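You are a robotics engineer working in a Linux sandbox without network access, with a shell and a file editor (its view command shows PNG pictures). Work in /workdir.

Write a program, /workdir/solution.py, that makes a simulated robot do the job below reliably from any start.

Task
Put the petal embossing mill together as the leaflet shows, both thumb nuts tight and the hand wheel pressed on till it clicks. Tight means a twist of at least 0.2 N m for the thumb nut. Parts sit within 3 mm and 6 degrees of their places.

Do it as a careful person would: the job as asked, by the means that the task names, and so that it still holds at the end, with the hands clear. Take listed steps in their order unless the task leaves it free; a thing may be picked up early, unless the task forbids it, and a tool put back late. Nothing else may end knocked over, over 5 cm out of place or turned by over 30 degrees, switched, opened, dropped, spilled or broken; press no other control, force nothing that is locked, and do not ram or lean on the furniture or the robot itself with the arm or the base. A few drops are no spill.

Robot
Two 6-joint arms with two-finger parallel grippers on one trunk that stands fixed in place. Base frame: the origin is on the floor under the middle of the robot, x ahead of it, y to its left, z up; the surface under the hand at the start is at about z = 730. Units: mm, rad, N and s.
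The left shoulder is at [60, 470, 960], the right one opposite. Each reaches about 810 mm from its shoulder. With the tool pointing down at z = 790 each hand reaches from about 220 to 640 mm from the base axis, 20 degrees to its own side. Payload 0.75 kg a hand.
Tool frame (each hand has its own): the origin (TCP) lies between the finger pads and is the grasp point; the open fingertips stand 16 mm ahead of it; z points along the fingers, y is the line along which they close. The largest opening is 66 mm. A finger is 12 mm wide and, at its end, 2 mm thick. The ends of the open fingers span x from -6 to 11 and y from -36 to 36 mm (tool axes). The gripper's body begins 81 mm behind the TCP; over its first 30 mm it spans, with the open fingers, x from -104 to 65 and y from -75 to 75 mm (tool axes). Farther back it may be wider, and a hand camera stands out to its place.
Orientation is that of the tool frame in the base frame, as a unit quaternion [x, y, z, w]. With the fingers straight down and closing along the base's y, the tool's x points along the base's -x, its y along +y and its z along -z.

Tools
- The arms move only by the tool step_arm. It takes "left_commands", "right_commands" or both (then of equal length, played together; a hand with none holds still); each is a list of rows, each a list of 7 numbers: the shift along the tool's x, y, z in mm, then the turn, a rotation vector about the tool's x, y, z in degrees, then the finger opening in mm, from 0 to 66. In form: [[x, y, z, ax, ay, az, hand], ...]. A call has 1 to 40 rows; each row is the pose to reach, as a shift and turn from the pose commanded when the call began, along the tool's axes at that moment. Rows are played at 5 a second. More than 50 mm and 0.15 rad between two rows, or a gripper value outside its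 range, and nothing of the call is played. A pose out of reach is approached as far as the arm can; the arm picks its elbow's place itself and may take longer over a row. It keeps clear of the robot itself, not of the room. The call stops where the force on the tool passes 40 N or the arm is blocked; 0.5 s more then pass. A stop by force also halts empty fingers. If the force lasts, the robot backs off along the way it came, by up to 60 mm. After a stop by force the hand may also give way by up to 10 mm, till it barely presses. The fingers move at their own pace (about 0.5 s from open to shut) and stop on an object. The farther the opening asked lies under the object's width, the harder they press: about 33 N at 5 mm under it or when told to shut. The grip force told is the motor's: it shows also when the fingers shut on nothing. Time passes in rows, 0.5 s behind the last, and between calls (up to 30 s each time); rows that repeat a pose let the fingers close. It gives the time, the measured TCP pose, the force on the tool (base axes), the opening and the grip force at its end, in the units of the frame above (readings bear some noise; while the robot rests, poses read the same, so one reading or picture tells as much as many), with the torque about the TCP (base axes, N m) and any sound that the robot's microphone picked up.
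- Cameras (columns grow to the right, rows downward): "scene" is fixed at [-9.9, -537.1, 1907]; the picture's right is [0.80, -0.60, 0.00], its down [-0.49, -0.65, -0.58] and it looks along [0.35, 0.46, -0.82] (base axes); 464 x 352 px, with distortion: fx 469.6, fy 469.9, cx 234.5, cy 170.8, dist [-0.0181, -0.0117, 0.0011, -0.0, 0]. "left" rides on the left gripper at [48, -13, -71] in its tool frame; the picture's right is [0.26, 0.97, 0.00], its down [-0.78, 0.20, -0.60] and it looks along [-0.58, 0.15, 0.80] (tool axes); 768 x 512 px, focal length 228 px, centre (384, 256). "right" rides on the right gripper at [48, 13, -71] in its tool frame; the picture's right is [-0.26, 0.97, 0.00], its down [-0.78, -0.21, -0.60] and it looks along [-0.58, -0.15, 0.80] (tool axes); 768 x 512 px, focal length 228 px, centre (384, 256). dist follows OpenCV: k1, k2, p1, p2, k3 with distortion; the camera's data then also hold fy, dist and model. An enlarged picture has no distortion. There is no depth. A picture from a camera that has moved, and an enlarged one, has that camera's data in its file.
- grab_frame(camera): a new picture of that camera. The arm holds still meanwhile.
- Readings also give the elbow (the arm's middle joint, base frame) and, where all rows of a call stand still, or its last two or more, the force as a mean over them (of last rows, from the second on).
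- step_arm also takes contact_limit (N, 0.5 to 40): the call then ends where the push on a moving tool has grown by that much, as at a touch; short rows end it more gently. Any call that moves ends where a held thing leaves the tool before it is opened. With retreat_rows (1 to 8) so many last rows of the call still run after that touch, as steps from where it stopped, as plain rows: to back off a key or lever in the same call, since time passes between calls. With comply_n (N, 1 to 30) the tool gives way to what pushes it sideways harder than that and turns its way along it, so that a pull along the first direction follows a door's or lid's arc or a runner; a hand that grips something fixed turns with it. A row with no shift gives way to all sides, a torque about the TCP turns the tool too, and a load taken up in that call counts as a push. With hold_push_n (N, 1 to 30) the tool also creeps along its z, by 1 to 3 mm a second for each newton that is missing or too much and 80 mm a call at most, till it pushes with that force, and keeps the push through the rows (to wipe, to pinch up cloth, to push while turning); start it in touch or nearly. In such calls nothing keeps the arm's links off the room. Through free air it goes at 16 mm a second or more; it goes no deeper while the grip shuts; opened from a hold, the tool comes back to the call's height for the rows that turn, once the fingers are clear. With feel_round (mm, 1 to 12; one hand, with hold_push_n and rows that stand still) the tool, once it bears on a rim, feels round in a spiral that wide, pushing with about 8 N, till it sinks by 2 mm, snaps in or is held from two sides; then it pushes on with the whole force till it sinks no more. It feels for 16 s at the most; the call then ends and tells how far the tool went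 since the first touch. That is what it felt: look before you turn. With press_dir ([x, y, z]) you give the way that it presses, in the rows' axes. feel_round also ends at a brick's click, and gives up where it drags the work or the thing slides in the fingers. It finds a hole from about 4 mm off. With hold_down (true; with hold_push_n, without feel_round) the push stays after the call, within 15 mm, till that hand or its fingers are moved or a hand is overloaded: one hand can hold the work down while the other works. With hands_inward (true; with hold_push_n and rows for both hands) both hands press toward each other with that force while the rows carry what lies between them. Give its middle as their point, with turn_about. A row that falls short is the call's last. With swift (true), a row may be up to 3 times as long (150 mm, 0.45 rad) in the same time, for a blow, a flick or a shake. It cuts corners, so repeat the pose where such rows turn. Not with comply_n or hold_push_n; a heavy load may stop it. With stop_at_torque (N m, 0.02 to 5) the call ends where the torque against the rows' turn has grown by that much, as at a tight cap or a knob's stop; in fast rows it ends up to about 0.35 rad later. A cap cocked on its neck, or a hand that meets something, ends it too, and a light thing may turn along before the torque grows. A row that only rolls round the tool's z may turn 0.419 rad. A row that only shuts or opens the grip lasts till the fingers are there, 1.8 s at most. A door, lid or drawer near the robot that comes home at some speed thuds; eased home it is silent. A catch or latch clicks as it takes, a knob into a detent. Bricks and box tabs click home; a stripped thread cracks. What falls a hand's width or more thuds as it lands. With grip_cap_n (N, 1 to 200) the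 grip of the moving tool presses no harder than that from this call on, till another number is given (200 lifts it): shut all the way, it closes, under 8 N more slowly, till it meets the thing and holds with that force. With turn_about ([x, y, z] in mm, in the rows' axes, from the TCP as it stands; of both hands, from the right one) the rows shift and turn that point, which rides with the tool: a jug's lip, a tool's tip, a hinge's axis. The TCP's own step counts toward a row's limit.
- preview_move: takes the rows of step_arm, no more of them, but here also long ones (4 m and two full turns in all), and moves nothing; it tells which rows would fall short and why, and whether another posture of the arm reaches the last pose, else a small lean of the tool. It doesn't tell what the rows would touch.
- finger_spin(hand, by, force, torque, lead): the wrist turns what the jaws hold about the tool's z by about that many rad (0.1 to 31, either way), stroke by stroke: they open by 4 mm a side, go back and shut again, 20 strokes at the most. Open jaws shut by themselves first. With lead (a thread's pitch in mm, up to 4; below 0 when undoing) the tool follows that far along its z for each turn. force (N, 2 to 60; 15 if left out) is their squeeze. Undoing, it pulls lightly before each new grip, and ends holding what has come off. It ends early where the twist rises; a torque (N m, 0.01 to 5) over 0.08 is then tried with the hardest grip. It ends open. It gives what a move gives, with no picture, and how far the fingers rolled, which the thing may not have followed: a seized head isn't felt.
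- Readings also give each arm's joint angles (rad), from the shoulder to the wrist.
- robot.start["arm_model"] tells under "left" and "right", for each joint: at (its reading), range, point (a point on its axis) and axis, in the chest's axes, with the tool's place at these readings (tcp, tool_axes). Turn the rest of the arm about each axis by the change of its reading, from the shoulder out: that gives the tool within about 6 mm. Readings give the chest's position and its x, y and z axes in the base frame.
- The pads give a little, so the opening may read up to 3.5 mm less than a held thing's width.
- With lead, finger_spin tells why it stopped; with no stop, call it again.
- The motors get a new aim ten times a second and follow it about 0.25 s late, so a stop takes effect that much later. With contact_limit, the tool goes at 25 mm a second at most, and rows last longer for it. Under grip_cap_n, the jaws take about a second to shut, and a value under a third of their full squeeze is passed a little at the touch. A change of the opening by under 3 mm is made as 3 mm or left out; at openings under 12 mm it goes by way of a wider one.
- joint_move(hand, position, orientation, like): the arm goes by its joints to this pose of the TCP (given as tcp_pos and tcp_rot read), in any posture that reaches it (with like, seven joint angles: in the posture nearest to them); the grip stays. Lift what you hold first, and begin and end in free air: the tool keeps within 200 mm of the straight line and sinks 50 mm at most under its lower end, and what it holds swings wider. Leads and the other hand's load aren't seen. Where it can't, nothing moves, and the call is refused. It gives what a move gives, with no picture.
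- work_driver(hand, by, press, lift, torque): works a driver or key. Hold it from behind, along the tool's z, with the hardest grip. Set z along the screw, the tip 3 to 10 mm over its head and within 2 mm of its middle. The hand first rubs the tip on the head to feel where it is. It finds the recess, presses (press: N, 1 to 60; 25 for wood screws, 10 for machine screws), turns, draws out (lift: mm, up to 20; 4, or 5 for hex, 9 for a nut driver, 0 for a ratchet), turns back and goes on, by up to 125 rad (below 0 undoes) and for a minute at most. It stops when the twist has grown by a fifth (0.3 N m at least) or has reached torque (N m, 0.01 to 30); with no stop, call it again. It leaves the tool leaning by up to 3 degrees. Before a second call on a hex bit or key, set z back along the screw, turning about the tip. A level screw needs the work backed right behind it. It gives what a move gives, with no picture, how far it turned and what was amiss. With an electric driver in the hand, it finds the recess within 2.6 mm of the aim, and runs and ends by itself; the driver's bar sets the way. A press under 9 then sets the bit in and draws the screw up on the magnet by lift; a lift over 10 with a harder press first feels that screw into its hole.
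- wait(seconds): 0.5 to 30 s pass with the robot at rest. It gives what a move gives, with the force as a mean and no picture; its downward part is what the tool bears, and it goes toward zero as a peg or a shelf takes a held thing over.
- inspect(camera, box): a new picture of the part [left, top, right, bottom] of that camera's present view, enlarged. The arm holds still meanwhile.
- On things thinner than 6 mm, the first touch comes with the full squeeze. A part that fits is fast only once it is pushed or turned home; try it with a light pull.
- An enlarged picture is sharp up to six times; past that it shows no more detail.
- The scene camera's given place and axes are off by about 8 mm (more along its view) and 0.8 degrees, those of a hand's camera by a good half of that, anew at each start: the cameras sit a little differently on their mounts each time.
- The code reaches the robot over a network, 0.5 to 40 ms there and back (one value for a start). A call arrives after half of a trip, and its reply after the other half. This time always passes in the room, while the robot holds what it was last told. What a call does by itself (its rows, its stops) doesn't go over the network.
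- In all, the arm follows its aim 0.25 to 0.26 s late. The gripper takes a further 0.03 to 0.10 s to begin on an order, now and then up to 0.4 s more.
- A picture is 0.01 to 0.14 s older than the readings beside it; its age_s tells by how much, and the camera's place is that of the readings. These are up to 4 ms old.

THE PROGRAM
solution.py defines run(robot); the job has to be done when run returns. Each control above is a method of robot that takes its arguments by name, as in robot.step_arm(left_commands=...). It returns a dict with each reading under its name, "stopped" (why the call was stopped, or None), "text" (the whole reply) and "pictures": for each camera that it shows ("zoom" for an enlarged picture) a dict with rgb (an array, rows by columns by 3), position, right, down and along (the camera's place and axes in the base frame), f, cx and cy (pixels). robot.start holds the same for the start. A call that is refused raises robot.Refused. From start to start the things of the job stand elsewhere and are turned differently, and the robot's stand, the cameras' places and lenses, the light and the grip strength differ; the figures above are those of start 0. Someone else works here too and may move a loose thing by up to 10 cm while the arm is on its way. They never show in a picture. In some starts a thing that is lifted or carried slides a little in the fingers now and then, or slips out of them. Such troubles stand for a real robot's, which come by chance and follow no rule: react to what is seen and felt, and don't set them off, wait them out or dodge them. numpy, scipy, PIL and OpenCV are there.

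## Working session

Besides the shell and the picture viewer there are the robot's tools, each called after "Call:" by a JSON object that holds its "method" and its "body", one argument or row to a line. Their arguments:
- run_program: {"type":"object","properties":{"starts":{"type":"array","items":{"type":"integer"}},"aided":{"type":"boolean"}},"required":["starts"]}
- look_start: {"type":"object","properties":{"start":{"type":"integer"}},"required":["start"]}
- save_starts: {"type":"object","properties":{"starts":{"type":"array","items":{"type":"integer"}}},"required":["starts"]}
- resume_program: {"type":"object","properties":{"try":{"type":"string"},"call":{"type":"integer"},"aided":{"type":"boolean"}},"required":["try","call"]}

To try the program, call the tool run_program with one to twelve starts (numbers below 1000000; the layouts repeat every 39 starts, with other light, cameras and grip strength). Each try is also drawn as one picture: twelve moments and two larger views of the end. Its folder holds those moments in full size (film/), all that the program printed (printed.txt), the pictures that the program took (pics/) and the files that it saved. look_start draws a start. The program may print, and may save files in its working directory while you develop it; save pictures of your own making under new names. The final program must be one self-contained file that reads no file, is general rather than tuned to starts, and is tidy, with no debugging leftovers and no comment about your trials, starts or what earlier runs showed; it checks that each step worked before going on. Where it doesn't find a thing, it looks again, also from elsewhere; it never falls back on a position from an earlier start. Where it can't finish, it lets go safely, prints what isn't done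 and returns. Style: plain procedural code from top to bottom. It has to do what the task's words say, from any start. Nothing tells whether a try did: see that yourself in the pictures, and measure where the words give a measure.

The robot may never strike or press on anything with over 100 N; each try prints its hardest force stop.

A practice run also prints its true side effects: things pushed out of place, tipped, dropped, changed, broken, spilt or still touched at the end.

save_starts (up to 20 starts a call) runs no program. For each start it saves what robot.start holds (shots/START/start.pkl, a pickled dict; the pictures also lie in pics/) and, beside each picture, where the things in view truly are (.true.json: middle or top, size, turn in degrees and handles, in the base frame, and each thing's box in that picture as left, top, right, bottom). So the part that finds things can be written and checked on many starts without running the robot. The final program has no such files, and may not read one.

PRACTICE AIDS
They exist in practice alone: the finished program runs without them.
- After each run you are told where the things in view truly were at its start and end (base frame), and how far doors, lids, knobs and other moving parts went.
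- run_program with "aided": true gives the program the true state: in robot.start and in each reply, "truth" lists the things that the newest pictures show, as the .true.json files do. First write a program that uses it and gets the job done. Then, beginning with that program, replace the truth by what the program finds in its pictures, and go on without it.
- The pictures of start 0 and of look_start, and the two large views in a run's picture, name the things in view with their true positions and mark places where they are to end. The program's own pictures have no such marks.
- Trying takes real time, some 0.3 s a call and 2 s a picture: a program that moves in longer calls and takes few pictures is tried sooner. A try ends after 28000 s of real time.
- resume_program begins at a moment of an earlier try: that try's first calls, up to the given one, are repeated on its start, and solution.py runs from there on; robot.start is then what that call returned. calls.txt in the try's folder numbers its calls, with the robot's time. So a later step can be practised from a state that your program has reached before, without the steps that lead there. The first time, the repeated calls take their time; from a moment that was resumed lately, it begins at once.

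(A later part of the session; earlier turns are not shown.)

```bash
cd /workdir && cat src/e_world.py
```

```text
# ---------------------------------------------------------------- looking

BLOB_AREAS = {'rubber roller': (600, 3300), 'hand wheel': (700, 3300), 'brass roller': (700, 3300), 'bridge plate': (2500, 11000),
              'feed table': (700, 5000), 'thumb nut': (90, 800), 'pressure block': (100, 1200), 'bearing block': (170, 1800)}


def place_view(V):
    V.camera = camera_pose(V.hand, V.q, offsets_of(V.hand))
    V.eye, V.tool = V.camera[:3, 3], tool_pose(V.hand, V.q)
    V.own = [(V.gripper, V.tool), (STAND, np.eye(4))]
    return V


def hand_view(h, picture):
    arm = W.arms[h]
    V = view(picture, np.eye(4))
    as_read = pose(np.array([picture[k] for k in ('right', 'down', 'along')]).T, picture['position'])
    V.hand, V.tint, V.gripper = h, arm.tint, gripper(arm.opening, 1)
    V.q = backward(h, as_read @ inv(CAMERA_MOUNT[h]))
    keep(V) #D
    return place_view(V)


def look(h, centre=None, radius=0.0):
    """A picture by the hand's camera: the whole of it, or enlarged round a place."""
    arm = W.arms[h]
    if centre is not None:
        x = carry(inv(camera_pose(h, arm.q, offsets_of(h))), [centre])[0]
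        depth = max(x[2], 20)
        half = np.array([1.5, 1]) * np.clip(arm.focal * radius * np.linalg.norm(x) / depth ** 2, 43, 256)
        middle = np.clip(arm.focal * x[:2] / depth + [384, 256], half, [768, 512] - half)
        if half[1] < 220:
            corners = np.r_[middle - half, middle + half].round().astype(int).tolist()
            return hand_view(h, W.robot.inspect(camera=h, box=corners)['pictures']['zoom'])
    picture = W.robot.grab_frame(camera=h)['pictures'][h]
    arm.tint = board_tint(picture['rgb'], arm.tint)
    return hand_view(h, picture)


def middle_of(model, T):
    return carry(T, [model.centre])[0]


def look_at(h, thing):
    T = tool_pose(h) @ W.arms[h].grip if thing is W.arms[h].held else thing.T
    return look(h, middle_of(thing.kind.model, T), 1.3 * thing.kind.model.radius + 10)


def find_mount(h, picture):
    """Where the camera truly sits on the hand, from the edges of the fingers in its picture."""
    V, fingers = view(picture, CAMERA_MOUNT[h]), finger_shape(W.arms[h].opening)
    fingers.length = fingers.length * np.where(fingers.at[:, 2] > -36, 1, 1e-4)
    poses = [shift((CAMERA_MOUNT[h][:3, 3] - [4, 0, 0]) * s) for s in (-0.12, -0.06, 0, 0.06, 0.12)]
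    fits = [refine([V], fingers, T, belief(np.eye(4), 5, 0.2), []) for T in sweep(V, fingers, poses, 12, [], 5)]
    best = max(fits, key=lambda f: f.score)
    log('mount', h, best.score, gap(np.eye(4), inv(best.T))[:3]) #D
    return inv(best.T) @ CAMERA_MOUNT[h] if best.score > 0.5 else None


def calibrate(V, fit):
    """Kalman update of the arm's offsets and the frame's place from a sighting of the frame."""
    centre = shift(W.frame.centre)
    sighted = inv(V.camera) @ fit.T @ centre
    noise = 4 * np.linalg.inv(fit.weight) + np.diag(np.repeat([0.5, 0.15 * DEG], 3) ** 2)
    steps = np.tile(np.repeat([1e-4, 1e-4, 0.02, 1e-4], 3), 2).tolist() + [0.02, 0.02, 0.02, 1e-4]

    def miss(state):
        return gap(frame_pose(state) @ centre, camera_pose(V.hand, V.q, offsets_of(V.hand, state)) @ sighted)

    for drift in (0.15, 3, 60):
        spread, state = W.spread + np.diag(np.r_[np.zeros(24), drift, drift, 0, drift / 150] ** 2), W.state
        for _ in range(3):
            now = miss(state)
            J = np.array([(miss(state + d) - now) / d.sum() for d in np.diag(steps)]).T
            surprise, S = now + J @ (W.state - state), J @ spread @ J.T + noise
            gain = spread @ J.T @ np.linalg.inv(S)
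            state = W.state - gain @ surprise
        oddness = surprise @ np.linalg.solve(S, surprise)
        log('  frame', V.hand, fit.score, surprise[:3], surprise[3:] / DEG, oddness, level=1) #D
        if oddness < 30:
            W.state, W.spread = state, spread - gain @ J @ spread
            return True
    return False


def covers(V, skip=None):
    """Everything that may hide something from a view."""
    arm = W.arms[V.hand]
    held = [(arm.held.kind.model, V.tool @ arm.grip)] if arm.held and arm.held is not skip else []
    return V.own + held + loose_shapes(skip)


def sight_frame(views, guesses=(), reach=25):
    """Find the frame in views from one posture and learn from it. Gives its pose as these views show it."""
    V, F = views[0], frame_pose()
    others = covers(V) + seated_shapes()
    fits = [] if len(guesses) else [refine(views, W.frame, F, belief(F, 5, 1.5), others)]
    if not fits or fits[0].score < 0.5:
        guesses = guesses if len(guesses) else F @ spin(np.outer([-8, -4, 0, 4, 8], DEG * Z))
        fits += [refine(views, W.frame, T, belief(T, 20, 5), others, (12, 8, 5, 3, 2, 1.2)) for T in sweep(V, W.frame, guesses, reach, others, 5)]
    fit = max(fits, key=lambda f: f.score, default=None)
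    if fit: show(V, W.frame, fit.T, others, f'frame {fit.score:.2f}') #D
    if fit is None or fit.score < 0.42:
        return None
    teal, _, in_view = coverage(V, W.frame, fit.T, ['teal'], others)
    sighted = inv(V.camera) @ fit.T
    if teal < 0.55 or in_view < 0.1 or not calibrate(V, fit):
        return None
    for U in views:
        place_view(U)
    return refine(views, W.frame, V.camera @ sighted, belief(frame_pose(), 0.35, 0.1), covers(V) + seated_shapes(), (2, 1.2)).T


def blobs(V, mask, z, areas):
    """Middles and outlines of the patches of a mask whose size, were they at height z, is within areas."""
    mask = cv2.morphologyEx(mask.astype(np.uint8), cv2.MORPH_OPEN, np.ones((3, 3)))
    n, labels, stats, centres = cv2.connectedComponentsWithStats(cv2.morphologyEx(mask, cv2.MORPH_CLOSE, np.ones((3, 3))))
    found = []
    for i in range(1, n):
        place = on_plane(V, centres[i], z)[0]
        x = project(V, place[None])[1][0]
        area = stats[i, 4] * x[2] ** 3 / V.f ** 2 / np.linalg.norm(x)
        if areas[0] < area < areas[1] and np.linalg.norm(x) < 650 and place[0] > 140:
            found.append((area, place, np.argwhere(labels == i)[:, ::-1]))
    return [f[1:] for f in sorted(found, key=lambda f: -f[0])]


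def find_frame(V):
    """Search a whole picture for the frame."""
    others = covers(V) + seated_shapes()
    for place, _ in blobs(V, colours(V)['teal'], TABLE_Z + 45, (4000, 45000))[:2]:
        guesses = shift(np.r_[place[:2], W.state[26]]) @ turns_about(Z, 60) @ shift([10, 0, 0])
        fits = [refine([V], W.frame, T, belief(T, 20, 5), others, (12, 8, 5, 3, 2, 1.2)) for T in sweep(V, W.frame, guesses, 45, others, 6)]
        fit = max(fits, key=lambda f: f.score, default=None)
        if fit and fit.score > 0.58 and coverage(V, W.frame, fit.T, ['teal'], others)[2] > 0.55:
            W.state[[24, 25, 27]] = fit.T[0, 3], fit.T[1, 3], np.arctan2(fit.T[1, 0], fit.T[0, 0])
            W.spread[[24, 25, 27], [24, 25, 27]] += [100 ** 2, 100 ** 2, 1]
            if calibrate(V, fit):
                W.frame_known = True
                place_view(V)
                return True
    return False


def strain(q):
    """How awkward postures are."""
    limits = np.maximum(np.maximum(JOINT_LOW + 0.22 - q, q - JOINT_HIGH + 0.22), 0) / 0.22
    stretch = np.maximum(1.1 - q[..., 2], 0) / 0.38
    return np.where(in_reach(q), 0.5 * (limits ** 2).sum(-1) + stretch ** 2 + 0.1 * np.abs(q[..., 3]) + 0.05 * np.abs(q[..., 5]), np.inf)


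def viewpoint(h, target, away, tried=()):
    """A posture that shows a place from above and clear of the fingers, unlike the postures tried."""
    arm = W.arms[h]
    grid = np.meshgrid(np.arange(12) * 30 * DEG, np.array([8, 22, 36, 50]) * DEG, np.arange(12) * 30 * DEG, [1, 1.3])
    yaw, tilt, roll, far = [g.ravel() for g in grid]
    R = pointing(yaw, tilt, roll)
    eyes = target - away * far[:, None] * R[..., 2]
    q = joints_for(h, pose(R @ align(unit([0, -0.4, 1]), Z), eyes) @ inv(arm.mount))
    cost = strain(q) + 1.2 * tilt + 2 * (far - 1) + 0.15 * np.abs(q - arm.q).sum(1)
    for other_hand, other in tried:
        eye = camera_pose(other_hand, other, offsets_of(other_hand))[:3, 3]
        cost += 1.5 * np.exp(-((unit(eyes - target) - unit(eye - target)) ** 2).sum(1) / 0.2)
        cost += (other_hand == h) * 0.8 * np.exp(-(q - other)[:, 5] ** 2)
    screens = [(STAND, np.eye(4))] + [s for s in mill_shapes()[:1] if np.linalg.norm(middle_of(*s) - target) > 60]
    shapes = obstacles() + W.leaflet + W.unseen
    for i in np.argsort(cost)[:min(150, np.isfinite(cost).sum())]:
        if not any(hidden(m, T, eyes[i], target[None], 8)[0] for m, T in screens) and free_room(h, q[i:i + 1], WIDE_OPEN, shapes)[0] > 24:
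            return q[i]
    return None


def go_and_see(target, away, tried, hands=None):
    """Bring a camera over a place, by the nearer arm if it can. Gives the hand."""
    for h in hands or sorted(SIDE, key=lambda h: np.linalg.norm(shoulder(h) - target)):
        q = viewpoint(h, target, away, tried)
        if q is not None:
            W.arms[h].fingers = W.arms[h].fingers if W.arms[h].held else WIDE_OPEN
            travel(h, q)
            tried.append((h, q))
            return h
    raise Trouble('a place is out of sight')


def floor_under(place):
    x = carry(inv(W.board), [place])[0]
    return W.board[2, 3] - BOARD_THICKNESS * (abs(x[0]) > BOARD.high[0] or abs(x[1]) > BOARD.high[1])


def likely_rest(kind, T):
    """What is to be believed of a part that seems to lie at T: if it is nearly level, it lies level."""
    ups = (kind.rests[:, None] @ kind.same)[..., 2, :3].reshape(-1, 3) @ T[:3, :3].T
    up, centre = ups[np.argmax(ups[:, 2])], middle_of(kind.model, T)
    if up[2] < np.cos(8.5 * DEG):
        return belief(T, 5, 5)
    tilt, axis = rotvec(align(up, Z)), T[:3, :3] @ kind.axis
    level = nudge(T, np.r_[0, 0, 0, tilt - axis * (tilt @ axis)], centre)
    height = carry(level, kind.model.corners)[:, 2].min() - floor_under(centre)
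    if abs(height) > 3.5:
        return belief(level, [10, 10, 4], [2, 2, 20])
    return belief(shift(-height * Z) @ level, [10, 10, 1.5], [1, 1, 20])


def fit_part(views, kind, T, prior, others, widths=(9, 6, 4, 2.5, 1.5, 1.2)):
    """Refine a part's pose. A round part is kept from turning about its own axis."""
    axis = np.r_[0, 0, 0, T[:3, :3] @ kind.axis]
    fit = refine(views, kind.model, T, Record(T=prior.T, weight=prior.weight + 1e7 * np.outer(axis, axis)), others, widths)
    fit.score /= kind.crisp
    return fit


def best_match(V, kind, poses, reach, others, sd=(6, 8), keep=4):
    """The best fit of a part that starts from any of the poses, judged by its edges and its colour."""
    best = Record(quality=0.0, score=0.0, in_view=0.0, T=poses[0])
    for T in sweep(V, kind.model, poses, reach, others, keep):
        fit = fit_part([V], kind, T, belief(T, *sd), others, (9, 6, 4, 2.5, 1.5))
        inside, rim, in_view = coverage(V, kind.model, fit.T, kind.colours, others)
        fit.quality = fit.score * min(1, inside / 0.7) * (1 - max(0, rim - 0.25)) * min(1, in_view / 0.45)
        fit.in_view = in_view
        best = max(best, fit, key=lambda f: f.quality)
    return best


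def settle(views, kind, T, others):
    """The exact pose of a loose part that lies at about T, or end over end from that."""
    fits = [fit_part(views, kind, U, likely_rest(kind, U), others, (4, 2.5, 1.5, 1.2)) for U in [T] + [T @ twin for twin in kind.twins]]
    log('   settle', [round(f.evidence) for f in fits], [round(f.score, 2) for f in fits]) #D
    return max(fits, key=lambda f: f.evidence + 12 * (f is fits[0])).T


def identify(V, kind, place, lenient):
    """The pose of a part of this kind near a place, however it lies, or None."""
    model, others = kind.model, covers(V) + mill_shapes()
    lying = shift(np.r_[place[:2], floor_under(place) + kind.lifted / 2]) @ turns_about(Z, int(16 + 0.55 * model.radius))[:, None] @ kind.rests
    lying = lying.reshape(-1, 4, 4)
    best = best_match(V, kind, lying, 7 + 0.2 * model.radius, others, keep=6)
    if best.quality < 0.68 and model.radius < 50:
        leaning = [nudge(T, np.r_[0, 0, 3, 23 * DEG * a], middle_of(model, T)) for T in lying for a in (X, Y, -X, -Y)]
        best = max(best, best_match(V, kind, leaning, 9, others, keep=6), key=lambda f: f.quality)
    show(V, model, best.T, others, f'{kind.name[:7]} {best.score:.2f} {best.quality:.2f}') #D
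    if best.quality < (0.45 if lenient else 0.58) or best.in_view < (0.5 if lenient else 0.9):
        return None
    return settle([V], kind, best.T, others)


def find_again(thing, views):
    """Find a part near where it is thought to lie, in views of which the first is the newest."""
    kind, V = thing.kind, views[0]
    others, centre = covers(V, thing) + mill_shapes(), middle_of(kind.model, thing.T)
    poses = [nudge(thing.T, np.r_[0, 0, 0, a * DEG * Z], centre) for a in (0, -5, 5)]
    best = best_match(V, kind, poses, 12, others, keep=3)
    show(V, kind.model, best.T, others, f'again {best.score:.2f} {best.quality:.2f}') #D
    still = np.linalg.norm(middle_of(kind.model, best.T) - centre) < 4
    if best.quality < 0.45 and not (still and best.score > 0.65):
        return False
    thing.T = settle(views if still else views[:1], kind, best.T, others)
    return True


def note_holder(kind, T):
    """A part that lies above the board has its holder under it."""
    low, centre = carry(T, kind.model.corners)[:, 2].min(), middle_of(kind.model, T)
    if kind.lifted and low > W.board[2, 3] + 3 and not any(np.linalg.norm(U[:2, 3] - centre[:2]) < 30 for _, U in W.holders):
        top = centre[2] - 3 * (kind.name == 'bridge plate') - W.board[2, 3]
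        half = [13, 0.62 * (kind.model.high - kind.model.centre)[1] + 5]
        yaw = np.arctan2(-T[0, 1], T[1, 1])
        W.holders.append((solid([box(-half[0], half[0], -half[1], half[1], 0, top)]), pose(turn(yaw * Z), np.r_[centre[:2], W.board[2, 3]])))


def note_wood(V, unexplained):
    """Take wooden things on the board for obstacles."""
    top = W.board[2, 3]
    on_board = silhouette(V, [(solid([box(-155, 155, -395, 395, -1, 0)]), W.board)])
    for place, pixels in blobs(V, colours(V)['wood'] & unexplained & on_board, top + 12, (200, 2500)):
        steep = unit(V.eye - place)[2] > 0.75
        if steep and not any(np.linalg.norm(U[:2, 3] - place[:2]) < 60 for _, U in W.holders):
            low, high = [cv2.convexHull((on_plane(V, pixels, z) - place)[:, :2].astype(np.float32)) for z in (top, top + 20)]
            area, outline = cv2.intersectConvexConvex(low, high)
            if area > 60:
                W.holders.append((solid([prism(outline[:, 0], 2, 0, 24)]), shift(np.r_[place[:2], top])))
                log('holder at', place, area) #D


def missing(name):
    return sum(n == name for n, _ in SEATS) - sum(t.kind.name == name for t in W.things)


def scan(V, lenient=False):
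    """Bring the list of loose parts up to date with a whole picture just taken. Only if lenient do half hidden ones count."""
    for thing in [t for t in W.things if t.seat is None and not any(t is a.held for a in W.arms.values())]:
        pixel, x = project(V, middle_of(thing.kind.model, thing.T)[None])
        if 30 < x[0, 2] < 450 and (pixel > 25).all() and (pixel < V.size - 25).all():
            inside, _, in_view = coverage(V, thing.kind.model, thing.T, thing.kind.colours, covers(V, thing) + mill_shapes())
            if in_view > 0.7 and inside < 0.2 and not find_again(thing, [look_at(V.hand, thing)]):
                log('gone', thing.kind.name, inside) #D
                W.things = [t for t in W.things if t is not thing]
    close_ups, by_hand = [], silhouette(V, V.own[:1], 5)
    for name, areas in BLOB_AREAS.items():
        kind = W.kinds[name]
        unexplained = ~silhouette(V, covers(V) + mill_shapes(), 2)
        for place, pixels in blobs(V, colours(V)[kind.colours[0]] & unexplained, W.board[2, 3] + 15, areas):
            x = carry(inv(W.board), [place])[0]
            whole = (pixels > 1).all() and (pixels < V.size - 2).all() and not by_hand[pixels[:, 1], pixels[:, 0]].any()
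            if missing(name) <= 0 or not whole or not -215 < x[0] < 215 + 60 * lenient or abs(x[1]) > 560 or np.linalg.norm(place - V.eye) > 480:
                continue
            size = 1.35 * kind.model.radius + 10
            near = [U for U, p, r in close_ups if np.linalg.norm(p - place) < 10 and size <= r < 1.7 * size]
            U = near[0] if near else look(V.hand, place, size)
            close_ups.append((U, place, size))
            T = identify(U, kind, place, lenient)
            if T is not None and all(np.linalg.norm(middle_of(*s) - middle_of(kind.model, T)) > 14 for s in loose_shapes()):
                W.things.append(Record(kind=kind, T=T, seat=None))
                note_holder(kind, T)
                log('found', name, middle_of(kind.model, T), 'up', T[2, :3], 'yaw', np.arctan2(T[1, 0], T[0, 0]) / DEG) #D
    note_wood(V, ~silhouette(V, covers(V) + mill_shapes(), 3))


BOARD = shape([box(-170, 170, -410, 410, -BOARD_THICKNESS, 0)], step=6)
WALL = solid([box(-600, 900, 560, 900, -90, 900)])


def find_board(views):
    """Fit the board to the purple in the views; behind it the leaflet stands."""
    points = []
    for V in map(place_view, views):
        for _, pixels in blobs(V, colours(V)['board'], W.state[26], (15000, np.inf)):
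            points.append(on_plane(V, pixels[::5], W.state[26])[:, :2])
    if not points:
        raise Trouble('the board is not to be seen')
    centre, size, angle = cv2.minAreaRect(np.vstack(points).astype(np.float32))
    yaw = ((angle + 90 * (size[0] > size[1]) + 90) % 180 - 90) * DEG
    T = pose(turn(yaw * Z), np.r_[centre, W.state[26]])
    W.board = refine(views, BOARD, T, belief(T, [30, 30, 0.1], [0.01, 0.01, 3]), [], (16, 10, 6, 3, 2)).T
    W.fixed = [(STAND, np.eye(4)), (BOARD, W.board), (solid([box(-600, 900, -1200, 1200, -90, -BOARD_THICKNESS)]), W.board),
               (WALL, W.board)]
    W.leaflet = [(solid([prism([[205, -9], [400, 270], [500, 270], [500, -9]], 1, -330, 330)]), W.board)]
    W.unseen = [(solid([box(-220, 260, -520, 520, 0, 40)]), W.board)]
    log('board', W.board[:3, 3], rotvec(W.board) / DEG, size) #D


def search(names, places=None):
    """Look over the board, from ever new sides, until no part of these kinds is missing."""
    tried = []
    grid = [(0, 270), (0, -270), (110, 0), (-130, 0), (130, 330), (130, -330), (-140, 330), (-140, -330), (130, 150), (130, -150)]
    targets = list(places or []) + list(carry(W.board, np.c_[grid, np.zeros(len(grid))]))
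    for k, target in enumerate(targets + targets):
        if all(missing(n) <= 0 for n in names):
            return True
        try:
            scan(look(go_and_see(target, 290, tried)), k >= len(targets))
        except Trouble as trouble:
            log('search:', trouble) #D
            continue
    return all(missing(n) <= 0 for n in names)


def survey():
    """Find the frame, calibrate both arms on it, then find the board and the parts."""
    tried, wide = [], []
    found = any(find_frame(hand_view(h, W.robot.start['pictures'][h])) for h in SIDE)
    for x, y in [(460, 110), (460, -110), (460, 330), (460, -330), (380, 0), (560, 0)]:
        found = found or find_frame(look(go_and_see(np.array([x, y, TABLE_Z]), 380, tried)))
    if not found:
        raise Trouble('the frame is not to be seen')
    for h in ('right', 'left'):
        tried, sightings = [], 0
        while sightings < 3:
            if len(tried) > 7:
                raise Trouble(f'the {h} arm cannot be calibrated on the frame')
            centre = middle_of(W.frame, frame_pose())
            wide.append(look(go_and_see(centre, 270, tried, [h])))
            sightings += sight_frame([look(h, centre, 130), wide[-1]], reach=40) is not None or find_frame(place_view(wide[-1]))
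    find_board(wide)
    scan(wide[-1])
    search(W.kinds)


def begin(robot):
    W.robot, W.frame, W.kinds, W.frame_known = robot, frame_shape(), part_kinds(), False
    W.things, W.holders, W.leaflet, W.unseen, W.lost_at = [], [], [], [], None
    W.fixed = [(STAND, np.eye(4)), (solid([box(100, 1300, -1200, 1200, 600, TABLE_Z + 150)]), np.eye(4)),
               (WALL, shift([400, 30, TABLE_Z]))]
    W.state = np.r_[np.zeros(24), 0, 0, TABLE_Z + BOARD_THICKNESS, 0]
    W.spread = np.diag(np.r_[np.tile(np.repeat([2.5 * DEG, 2.5 * DEG, 1.5, 0.4 * DEG], 3), 2), 1, 1, 1.5, 0.01] ** 2)
    W.arms = {h: Record(other=other, held=None, grip=None, width=0.0, fingers=WIDE_OPEN, way=np.zeros(6), trim=np.zeros((2, 6)))
              for h, other in (('left', 'right'), ('right', 'left'))}
    take_in(robot.start)
    for h, arm in W.arms.items():
        picture = robot.start['pictures'][h]
        arm.focal, arm.tint = picture['f'], board_tint(picture['rgb'], np.array([0.12, 0.22, 4.8]))
        mount = find_mount(h, picture)
        arm.mount = CAMERA_MOUNT[h] if mount is None else mount
    for h in SIDE:
        anchor(h)
```

```bash
cd /workdir && cat src/f_plan.py src/g_steps.py
```

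```text
# ---------------------------------------------------------------- choosing grasps

HANDS = list(SIDE)
BACK_OFF, RELAY_COST, SHOULDER_LOAD = 50.0, 3.0, 12.6


def subset(found, i):
    return Record(**{key: value[i] for key, value in vars(found).items()})


def options(kind, sites, rise, grasps=None, hands=HANDS):
    """All ways in which an arm can hold the part at one of the sites, back off from it and move it by rise."""
    G, widths, costs = (kind.grasps, kind.widths, kind.costs) if grasps is None else grasps
    local = kind.same[:, None] @ G
    site, same, grasp = np.nonzero(np.einsum('ni,sgi->nsg', sites[:, 2, :3], local[..., :3, 2]) < -0.25)
    up = np.einsum('ni,nij->nj', sites[site, 2], local[same, grasp])
    floor = np.minimum(carry(sites, kind.model.skin)[..., 2].min(1), W.board[2, 3])[site]
    body = (up[:, :3] @ np.vstack(BODY).T).min(1) - 6
    tips = (up[:, :3] @ np.vstack([FINGER[0], FINGER[0] * [1, -1, 1]]).T).min(1) - np.abs(up[:, 1]) * (widths[grasp] / 2 + 4)
    i = np.flatnonzero(up[:, 3] + np.minimum(body, tips) > floor + 0.5)
    site, same, grasp = site[i], same[i], grasp[i]
    T, columns = sites[site] @ local[same, grasp], []
    for h in hands:
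        q = joints_for(h, T)
        i = np.flatnonzero(in_reach(q))
        cost = strain(q[i]) + 0.6 * np.arccos(np.clip(-T[i, 2, 2], -1, 1)) ** 2 + costs[grasp[i]] / 2
        load = weight_torques(h, q[i], kind.mass)[:, 1]
        cost += np.where(load < SHOULDER_LOAD, 0.8 * np.maximum(load - SHOULDER_LOAD + 1.5, 0) ** 2, np.inf)
        for U in (T[i] @ shift(-BACK_OFF * Z), shift(rise) @ T[i]):
            there = joints_for(h, U)
            cost += np.where(np.abs(there - q[i]).max(1) < 0.8, 0.3 * strain(there), np.inf)
        i, cost = i[np.isfinite(cost)], cost[np.isfinite(cost)]
        columns.append((np.full(len(i), HANDS.index(h)), site[i], same[i], grasp[i], widths[grasp[i]], T[i], cost))
    return Record(**dict(zip(('hand', 'site', 'same', 'grasp', 'width', 'T', 'cost'), map(np.concatenate, zip(*columns)))))


def crowding(found, rise, play, shapes):
    """The cost of how near the hand comes to things in each option, its fingers opened by play."""
    room, leaflet = np.full((2, len(found.cost)), 25.0)
    moves = [(0, 0, play), (0, 0.4, 0), (0.35, 0, play), (0, 1, 0), (1, 0, play)]
    for hand, width in set(zip(found.hand, found.width)):
        for back, part, wider in moves:
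            i = np.flatnonzero((found.hand == hand) & (found.width == width) & (room > 0.5))
            for i in np.array_split(i, len(i) // 300 + 1) if len(i) else []:
                h, opening = HANDS[hand], min(width + wider, WIDE_OPEN)
                q = joints_for(h, shift(part * rise) @ found.T[i] @ shift(-back * BACK_OFF * Z))
                room[i] = np.minimum(room[i], hand_room(h, q, opening, shapes))
                if back == part == 0:
                    leaflet[i] = hand_room(h, q, opening, W.leaflet)
    return np.where(room > 0.5, 2 * np.maximum(1 - room / 7, 0) ** 2, np.inf) + 0.15 * np.maximum(8 - leaflet, 0)


def cheapest(found, onward, rise, play, shapes, most=900):
    """The option with the least cost, counting what follows it and how near it comes to things. None if there is none."""
    total, best = found.cost + onward, None
    order = np.argsort(total)[:min(most, np.isfinite(total).sum())]
    for k in range(0, len(order), 45):
        i = order[k:k + 45]
        if best and best.cost < total[i[0]] + 0.15:
            break
        checked = total[i] + crowding(subset(found, i), rise, play, shapes)
        if checked.min() < (best.cost if best else np.inf):
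            best = subset(found, i[np.argmin(checked)])
            best.cost, best.h = checked.min(), HANDS[best.hand]
    return best


def least(index, values, size):
    result = np.full(size, np.inf)
    np.minimum.at(result, index, values)
    return result


def seat_options(kind, seat, grasps=None, hands=HANDS):
    """The ways to hold the part in its seat that leave room for the hand."""
    rise = -kind.way * (kind.entry + 20)
    found = options(kind, (frame_pose() @ seat)[None], frame_pose()[:3, :3] @ rise, grasps, hands)
    found.cost += crowding(found, frame_pose()[:3, :3] @ rise, 7, W.fixed + mill_shapes())
    return subset(found, np.isfinite(found.cost))


def free_spots(thing):
    """Places on the board where a part can be laid down."""
    grid = carry(W.board, [[x, y, 12] for x in (-125, -75, -20, 40, 110) for y in np.linspace(-360, 360, 13)])
    room = clearance(grid[:, None], 0, W.holders + mill_shapes() + loose_shapes(thing), 200) - thing.kind.model.radius
    liking, spots = np.minimum(room, 75) - 0.12 * np.linalg.norm(grid[:, :2] - [380, 0], axis=1) - 1000 * (room < 22), []
    while len(spots) < 8 and liking.max() > -500:
        spots.append(grid[np.argmax(liking)] - 12 * Z)
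        liking -= 30 * (np.linalg.norm(grid - spots[-1], axis=1) < 130) + 1000 * (np.linalg.norm(grid - spots[-1], axis=1) < 20)
    return np.array(spots).reshape(-1, 3)


def with_relays(thing, value):
    """Extend the cost of each hand's grasps by ways that lay the part down and take it anew.

    Also gives the places for that, each with the cost from there on.
    """
    kind = thing.kind
    rests = kind.rests[:kind.steady]
    sites = (shift(free_spots(thing))[:, None, None] @ turns_about(Z, 12)[:, None] @ rests).reshape(-1, 4, 4)
    found = options(kind, sites, 30 * Z)
    extra = RELAY_COST + 0.7 * (np.arange(len(sites)) % len(rests) > 0)
    for _ in range(2):
        onward, taken = extra + least(found.site, found.cost + value[found.hand, found.grasp], len(sites)), value
        value = np.minimum(value, least((found.hand, found.grasp), found.cost + onward[found.site], value.shape))
    return value, Record(sites=sites, onward=onward, extra=extra, value=taken)


def best_pick(thing, T, value):
    found = options(thing.kind, T[None], 30 * Z)
    return cheapest(found, value[found.hand, found.grasp], 30 * Z, 12, obstacles(thing))


def seat_value(kind, seat):
    found = seat_options(kind, seat)
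    return least((found.hand, found.grasp), found.cost, (2, len(kind.grasps)))


def plan_pick(thing, seat):
    """The grasp that leads to the seat with the least trouble."""
    value = seat_value(thing.kind, seat)
    choice = best_pick(thing, thing.T, value)
    log('direct', thing.kind.name, choice and (choice.h, choice.cost), 'seat', value.min(1)) #D
    if choice is None or choice.cost > value.min() + RELAY_COST + 1.5:
        choice = best_pick(thing, thing.T, with_relays(thing, value)[0])
    if choice is None:
        raise Trouble(f'there is no way to take the {thing.kind.name}')
    log('pick plan', choice.h, choice.cost, 'width', choice.width, 'tool z', choice.T[:3, 2], 'x', choice.T[:3, 0], 'q', joints_for(choice.h, choice.T)) #D
    return choice


def present_grasp(h):
    arm = W.arms[h]
    return inv(arm.grip)[None], np.array([arm.width]), np.zeros(1)


def plan_relay(h, seat):
    """Where to lay the held part down so that a better grasp is to be had. Without a seat, anywhere."""
    thing = W.arms[h].held
    value = np.zeros((2, len(thing.kind.grasps))) if seat is None else seat_value(thing.kind, seat)
    relays, best = with_relays(thing, value)[1], None
    found = options(thing.kind, shift(3 * Z) @ relays.sites, 30 * Z, present_grasp(h), [h])
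    for _ in range(10):
        choice = cheapest(found, relays.onward[found.site], 30 * Z, 9, obstacles(thing))
        if choice is None or (best and best.cost < choice.cost + 0.3):
            break
        then = best_pick(thing, relays.sites[choice.site], relays.value)
        choice.cost += relays.extra[choice.site] + (then.cost if then else 50) - relays.onward[choice.site]
        relays.onward[choice.site] = np.inf
        best = choice if best is None or choice.cost < best.cost else best
    if best is None:
        raise Trouble(f'there is no place to lay the {thing.kind.name} down')
    log('relay plan', best.cost, relays.sites[best.site][:3, 3], 'up', relays.sites[best.site][2, :3]) #D
    return best


def plan_strokes(kind, seat):
    """The easiest wide stroke round a stud: the hand, its pose on the nut at the start, and the angle."""
    found, n = seat_options(kind, seat), len(kind.same)
    lean = np.arccos(np.clip(-found.T[:, 2, 2], -1, 1))
    cost = least((found.hand, found.grasp, found.same), found.cost + lean, (2, len(kind.grasps), n))
    steps = np.arange(3, n // 2 + 1)
    total = np.array([np.max([np.roll(cost, k, 2) for k in range(s + 1)], 0) + 9 / s for s in steps])
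    for i in np.argsort(total, axis=None)[:np.isfinite(total).sum()]:
        s, hand, grasp, same = np.unravel_index(i, total.shape)
        hold, angle = frame_pose() @ seat @ kind.same[same] @ kind.grasps[grasp], -2 * np.pi * steps[s] / n
        centre = (frame_pose() @ seat)[:3, 3]
        q = joints_for(HANDS[hand], arc(hold, centre, angle))
        if np.abs(np.diff(q, axis=0)).max() < 0.25:
            log('strokes', HANDS[hand], total.ravel()[i], 'angle', angle / DEG, 'tool z', hold[:3, 2], 'x', hold[:3, 0], 'q', q[0], q[len(q) // 2], q[-1]) #D
            return HANDS[hand], shift(-centre) @ hold, angle
    raise Trouble('there is no room to turn the thumb nut')


# ---------------------------------------------------------------- taking and laying down

ATTEMPTS = 4


def holding():
    return next((h for h, arm in W.arms.items() if arm.held), None)


def forget(thing):
    W.things = [t for t in W.things if t is not thing]


def let_go(h, play):
    """Open the fingers by play and draw the hand back along them."""
    arm = W.arms[h]
    thing, arm.held = arm.held, None
    if thing:
        thing.T = tool_pose(h) @ arm.grip
    set_fingers(h, arm.width + play)
    glide(h, tool_pose(h) @ shift(-BACK_OFF * Z), 8)


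def pick(thing, choice):
    """Take a loose part, looking at it twice on the way."""
    h, kind, arm = choice.h, thing.kind, W.arms[choice.h]
    hold, views = inv(thing.T) @ choice.T, []
    arm.fingers, arm.width = WIDE_OPEN, choice.width
    travel(h, joints_for(h, choice.T @ shift(-BACK_OFF * Z)))
    for back in (22, 12):
        before = thing.T @ shift(kind.model.centre)
        views.insert(0, look_at(h, thing))
        if not find_again(thing, views):
            forget(thing)
            glide(h, tool_pose(h) @ shift(-(BACK_OFF - 22) * (back < 22) * Z - 5 * Z))
            scan(look(h))
            raise Trouble(f'the {kind.name} is not where it was')
        moved = gap(before, thing.T @ shift(kind.model.centre))
        log(' seen again', moved[:3], moved[3:] / DEG) #D
        if np.linalg.norm(moved[:3]) > 12 or np.linalg.norm(moved[3:]) > 12 * DEG:
            raise Trouble(f'the {kind.name} lies differently now')
        arm.fingers = min(WIDE_OPEN, choice.width + 13)
        T = thing.T @ hold
        if back == 22:
            glide(h, T @ shift(-back * Z))
    try:
        for attempt in range(3):
            arrive(h, T @ shift(-back * Z), T[:3, 2], 1.0)
            push(h, T[:3, 2], back)
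            if np.linalg.norm(gap(tool_pose(h), T)[:3]) < 1.8 + attempt / 2:
                break
        set_fingers(h, 0)
        log(' gripped', arm.opening, 'of', choice.width, W.reply[h + '_finger_force']) #D
        if not -5 < arm.opening - choice.width < 2.5:
            raise Trouble(f'the fingers missed the {kind.name}')
    except Trouble:
        let_go(h, 13)
        raise
    arm.held, arm.grip = thing, inv(tool_pose(h)) @ thing.T
    off_centre = (hold @ shift(PAD))[:3, 3]
    arm.grip = shift(-carry(arm.grip, [off_centre])[0, 1] * Y) @ arm.grip
    glide(h, shift(30 * Z) @ tool_pose(h), 7)
    measure_grip(h, [look_at(h, thing)])
    return h


def measure_grip(h, views):
    """See how the held part sits between the fingers."""
    arm, V = W.arms[h], views[0]
    kind, guess = arm.held.kind, V.tool @ arm.grip
    others, axes = covers(V, arm.held) + mill_shapes(), V.tool[:3, :3]
    fit = fit_part(views, kind, guess, belief(guess, [3, 0.8, 3], [2.5, 6, 2.5], axes), others)
    if fit.score < 0.6:
        pinch = carry(V.tool, [PAD])[0]
        turned = [nudge(guess, np.r_[0, 0, 0, a * DEG * axes[:, 1]], pinch) for a in range(-48, 49, 6)]
        fits = [fit_part(views, kind, T, belief(T, [5, 2, 5], [4, 8, 4], axes), others, (12, 8, 5, 3, 2, 1.2))
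                for T in sweep(V, kind.model, turned, 14, others, 5)]
        fit = max(fits + [fit], key=lambda f: f.score)
    change = gap(arm.grip @ shift(kind.model.centre), inv(V.tool) @ fit.T @ shift(kind.model.centre))
    show(V, kind.model, fit.T, others, f'grip {fit.score:.2f}'); log(' grip', fit.score, change[:3], change[3:] / DEG, 'opening', arm.opening) #D
    if fit.score > 0.35:
        arm.grip = inv(V.tool) @ fit.T


def put_down(h, seat=None):
    """Lay the held part on the board, ready for a better grasp."""
    arm = W.arms[h]
    for _ in range(3):
        choice = plan_relay(h, seat)
        site = choice.T @ arm.grip
        travel(h, joints_for(h, shift(60 * Z) @ choice.T) if in_reach(joints_for(h, shift(60 * Z) @ choice.T))
               else joints_for(h, shift(30 * Z) @ choice.T))
        scan(look(h))
        if clearance(carry(site[None], arm.held.kind.model.skin), 0, W.holders + mill_shapes() + loose_shapes())[0] > 10:
            break
    measure_grip(h, [look_at(h, arm.held)])
    arrive(h, shift(6 * Z) @ site @ inv(arm.grip), -Z, 2.5)
    push(h, -Z, 14, 2.0)
    let_go(h, 9)


def push(h, way, depth, lag=3.0):
    """Go on along way in short stages, until depth or until the tool is held up. Gives how far it came."""
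    for done in np.linspace(0, depth, int(depth / 6.1) + 2)[1:]:
        behind = advance(h, way * depth / (int(depth / 6.1) + 1))
        if behind > lag:
            break
    return done - behind


# ---------------------------------------------------------------- fitting parts in

def see_mill(h, seat, size):
    """Look at a seat, close up and whole. Gives the views and the frame's pose in them."""
    views = [look(h, seat, size), look(h)]
    F = sight_frame(views[::-1])
    if F is None and find_frame(views[1]):
        F = sight_frame([place_view(V) for V in views[::-1]])
    log(' frame seen', F is not None) #D
    return views, F


def share_in_view(h, q):
    """How much of the frame the held part would leave in view in a posture."""
    arm = W.arms[h]
    V = place_view(Record(hand=h, q=q, f=arm.focal, c=np.array([384, 256]), size=np.array([768, 512]), gripper=gripper(arm.opening, 1)))
    return len(visible(V, W.frame, frame_pose(), covers(V) + seated_shapes(), 9999)) / len(W.frame.at)


def peek(h):
    """Step aside to see the frame past the held part, and come back."""
    arm, here = W.arms[h], tool_pose(h)
    shifts = np.vstack([ring(r, z, 8) for r, z in ((50, 10), (90, 25))])
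    turns = np.vstack([ring(0.3, z, 4) for z in (-0.5, 0, 0.5)])
    q = joints_for(h, pose(turn(turns) @ here[:3, :3], here[:3, 3] + shifts[:, None]).reshape(-1, 4, 4))
    q = q[(strain(q) < 2) & (np.abs(q - arm.q).max(1) < 1.2)]
    q = q[free_room(h, q, arm.opening, obstacles() + W.leaflet) > 12]
    worth = np.array([share_in_view(h, p) for p in q]) - 0.02 * strain(q) - 0.02 * np.abs(q - arm.q).sum(1)
    for i in np.argsort(-worth)[:12:4]:
        travel(h, q[i])
        log(' peek', worth[i], share_in_view(h, q[i]), gap(here, tool_pose(h))) #D
        if see_mill(h, frame_pose()[:3, 3] + 80 * Z, 100)[1] is not None:
            return travel(h, joints_for(h, here))
    raise Trouble('the frame is not to be seen')


def aim(h, seat, blind):
    """The tool pose that has the held part in its seat, by new pictures. If blind, the part hides most of the frame."""
    arm = W.arms[h]
    model = arm.held.kind.model
    here, there = middle_of(model, tool_pose(h) @ arm.grip), middle_of(model, frame_pose() @ seat)
    place, size = 0.7 * here + 0.3 * there, 1.3 * model.radius + 0.4 * np.linalg.norm(here - there) + 8
    if blind:
        views, F = [look(h, place, size)], frame_pose()
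        F = refine(views, W.frame, F, belief(F, 0.4, 0.15), covers(views[0]) + seated_shapes(), (3, 2, 1.2)).T
        log(' sliver', gap(frame_pose(), F)[:3], gap(frame_pose(), F)[3:] / DEG) #D
    else:
        views, F = see_mill(h, place, size)
    measure_grip(h, views)
    if F is None:
        raise Trouble('the frame is not to be seen')
    show(views[0], [(model, views[0].tool @ arm.grip), (W.frame, F)], None, covers(views[0]) + mill_shapes(), 'aim') #D
    return F @ seat @ inv(arm.grip)


def bring(h, seat):
    """Carry the held part before its seat, and gives the seat as this grasp meets it. None if the grasp does not suit."""
    kind = W.arms[h].held.kind
    found = seat_options(kind, seat, present_grasp(h), [h])
    if not len(found.cost):
        return None
    choice = subset(found, np.argmin(found.cost))
    log('bring', choice.cost, 'tool z', choice.T[:3, 2], 'x', choice.T[:3, 0], 'q', joints_for(h, choice.T)) #D
    travel(h, joints_for(h, shift(-(kind.entry + 20) * frame_pose()[:3, :3] @ kind.way) @ choice.T))
    return seat @ kind.same[choice.same]


def insert(h, seat):
    """Lower the held part into its seat."""
    kind = W.arms[h].held.kind
    blind = share_in_view(h, W.arms[h].q) < 0.04
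    if blind:
        peek(h)
    T = aim(h, seat, blind)
    way = frame_pose()[:3, :3] @ kind.way
    outside = shift(-(kind.entry + 15) * way) @ T
    try:
        arrive(h, shift(-(kind.entry + 6) * way) @ T, way, 1.2)
        if kind.entry > kind.gate + 5:
            glide(h, shift(-(kind.gate + 4) * way) @ T, 7)
        for attempt in range(3):
            arrive(h, shift(-kind.gate * way) @ aim(h, seat, blind), way, 0.55)
            came = push(h, way, kind.gate + 3)
            miss = gap(tool_pose(h), aim(h, seat, blind))
            log(' pushed', came, 'of', kind.gate, 'left', miss[:3], miss[3:] / DEG) #D
            if miss[:3] @ way < 1.5:
                return
            glide(h, shift(-(kind.gate + 2 - miss[:3] @ way) * way) @ tool_pose(h), 5)
        raise Trouble(f'the {kind.name} does not go in')
    except Trouble:
        glide(h, shift((outside - tool_pose(h))[:3, 3] @ way * way) @ tool_pose(h), 6)
        raise


def check_seat(h, thing, seat):
    """See whether a part just let go lies in its seat."""
    kind = thing.kind
    views, F = see_mill(h, middle_of(kind.model, thing.T), 1.3 * kind.model.radius + 15)
    T = (frame_pose() if F is None else F) @ seat
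    others = covers(views[0], thing) + mill_shapes()
    fit = fit_part(views, kind, T, belief(T, 2.5, 3), others)
    miss = gap(T @ shift(kind.model.centre), fit.T @ shift(kind.model.centre))
    miss[3:] -= T[:3, :3] @ kind.axis * (miss[3:] @ T[:3, :3] @ kind.axis)
    show(views[0], kind.model, fit.T, others, f'seat {fit.score:.2f}'); log(' seat', kind.name, fit.score, miss[:3], miss[3:] / DEG) #D
    thing.T = fit.T
    return fit.score > 0.4 and np.linalg.norm(miss[:3]) < 2.5 and np.linalg.norm(miss[3:]) < 5 * DEG


def recover():
    """After a trouble: a hand that has lost its part opens, and the part is to be looked for."""
    for h, arm in W.arms.items():
        if arm.held and take_in(W.robot.wait(seconds=0.5)) and arm.opening < arm.width - 6:
            W.lost_at = middle_of(arm.held.kind.model, tool_pose(h) @ arm.grip) * [1, 1, 0] + W.board[2, 3] * Z
            forget(arm.held)
            arm.held, arm.fingers = None, WIDE_OPEN


def choose(name, seat):
    """The loose part of this kind that lies most to the seat's side."""
    if missing(name) > 0:
        search([name], [] if W.lost_at is None else [W.lost_at])
    loose = [t for t in W.things if t.kind.name == name and t.seat is None]
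    if not loose:
        raise Trouble(f'no {name} is to be found')
    return max(loose, key=lambda t: t.T[1, 3] * seat[1, 3])


def mount(name, seat):
    """Put one part in its seat. Gives whether it worked."""
    for attempt in range(ATTEMPTS):
        try:
            h = holding()
            if h is None:
                thing = choose(name, seat)
                h = pick(thing, plan_pick(thing, seat))
            thing, as_held = W.arms[h].held, bring(h, seat)
            if as_held is None:
                put_down(h, seat)
                continue
            insert(h, as_held)
            let_go(h, 7)
            if check_seat(h, thing, as_held):
                thing.seat = tighten(thing, seat) if name == 'thumb nut' else seat
                return True
        except Trouble as trouble:
            log('TROUBLE', trouble) #D
            recover()
    return False
```

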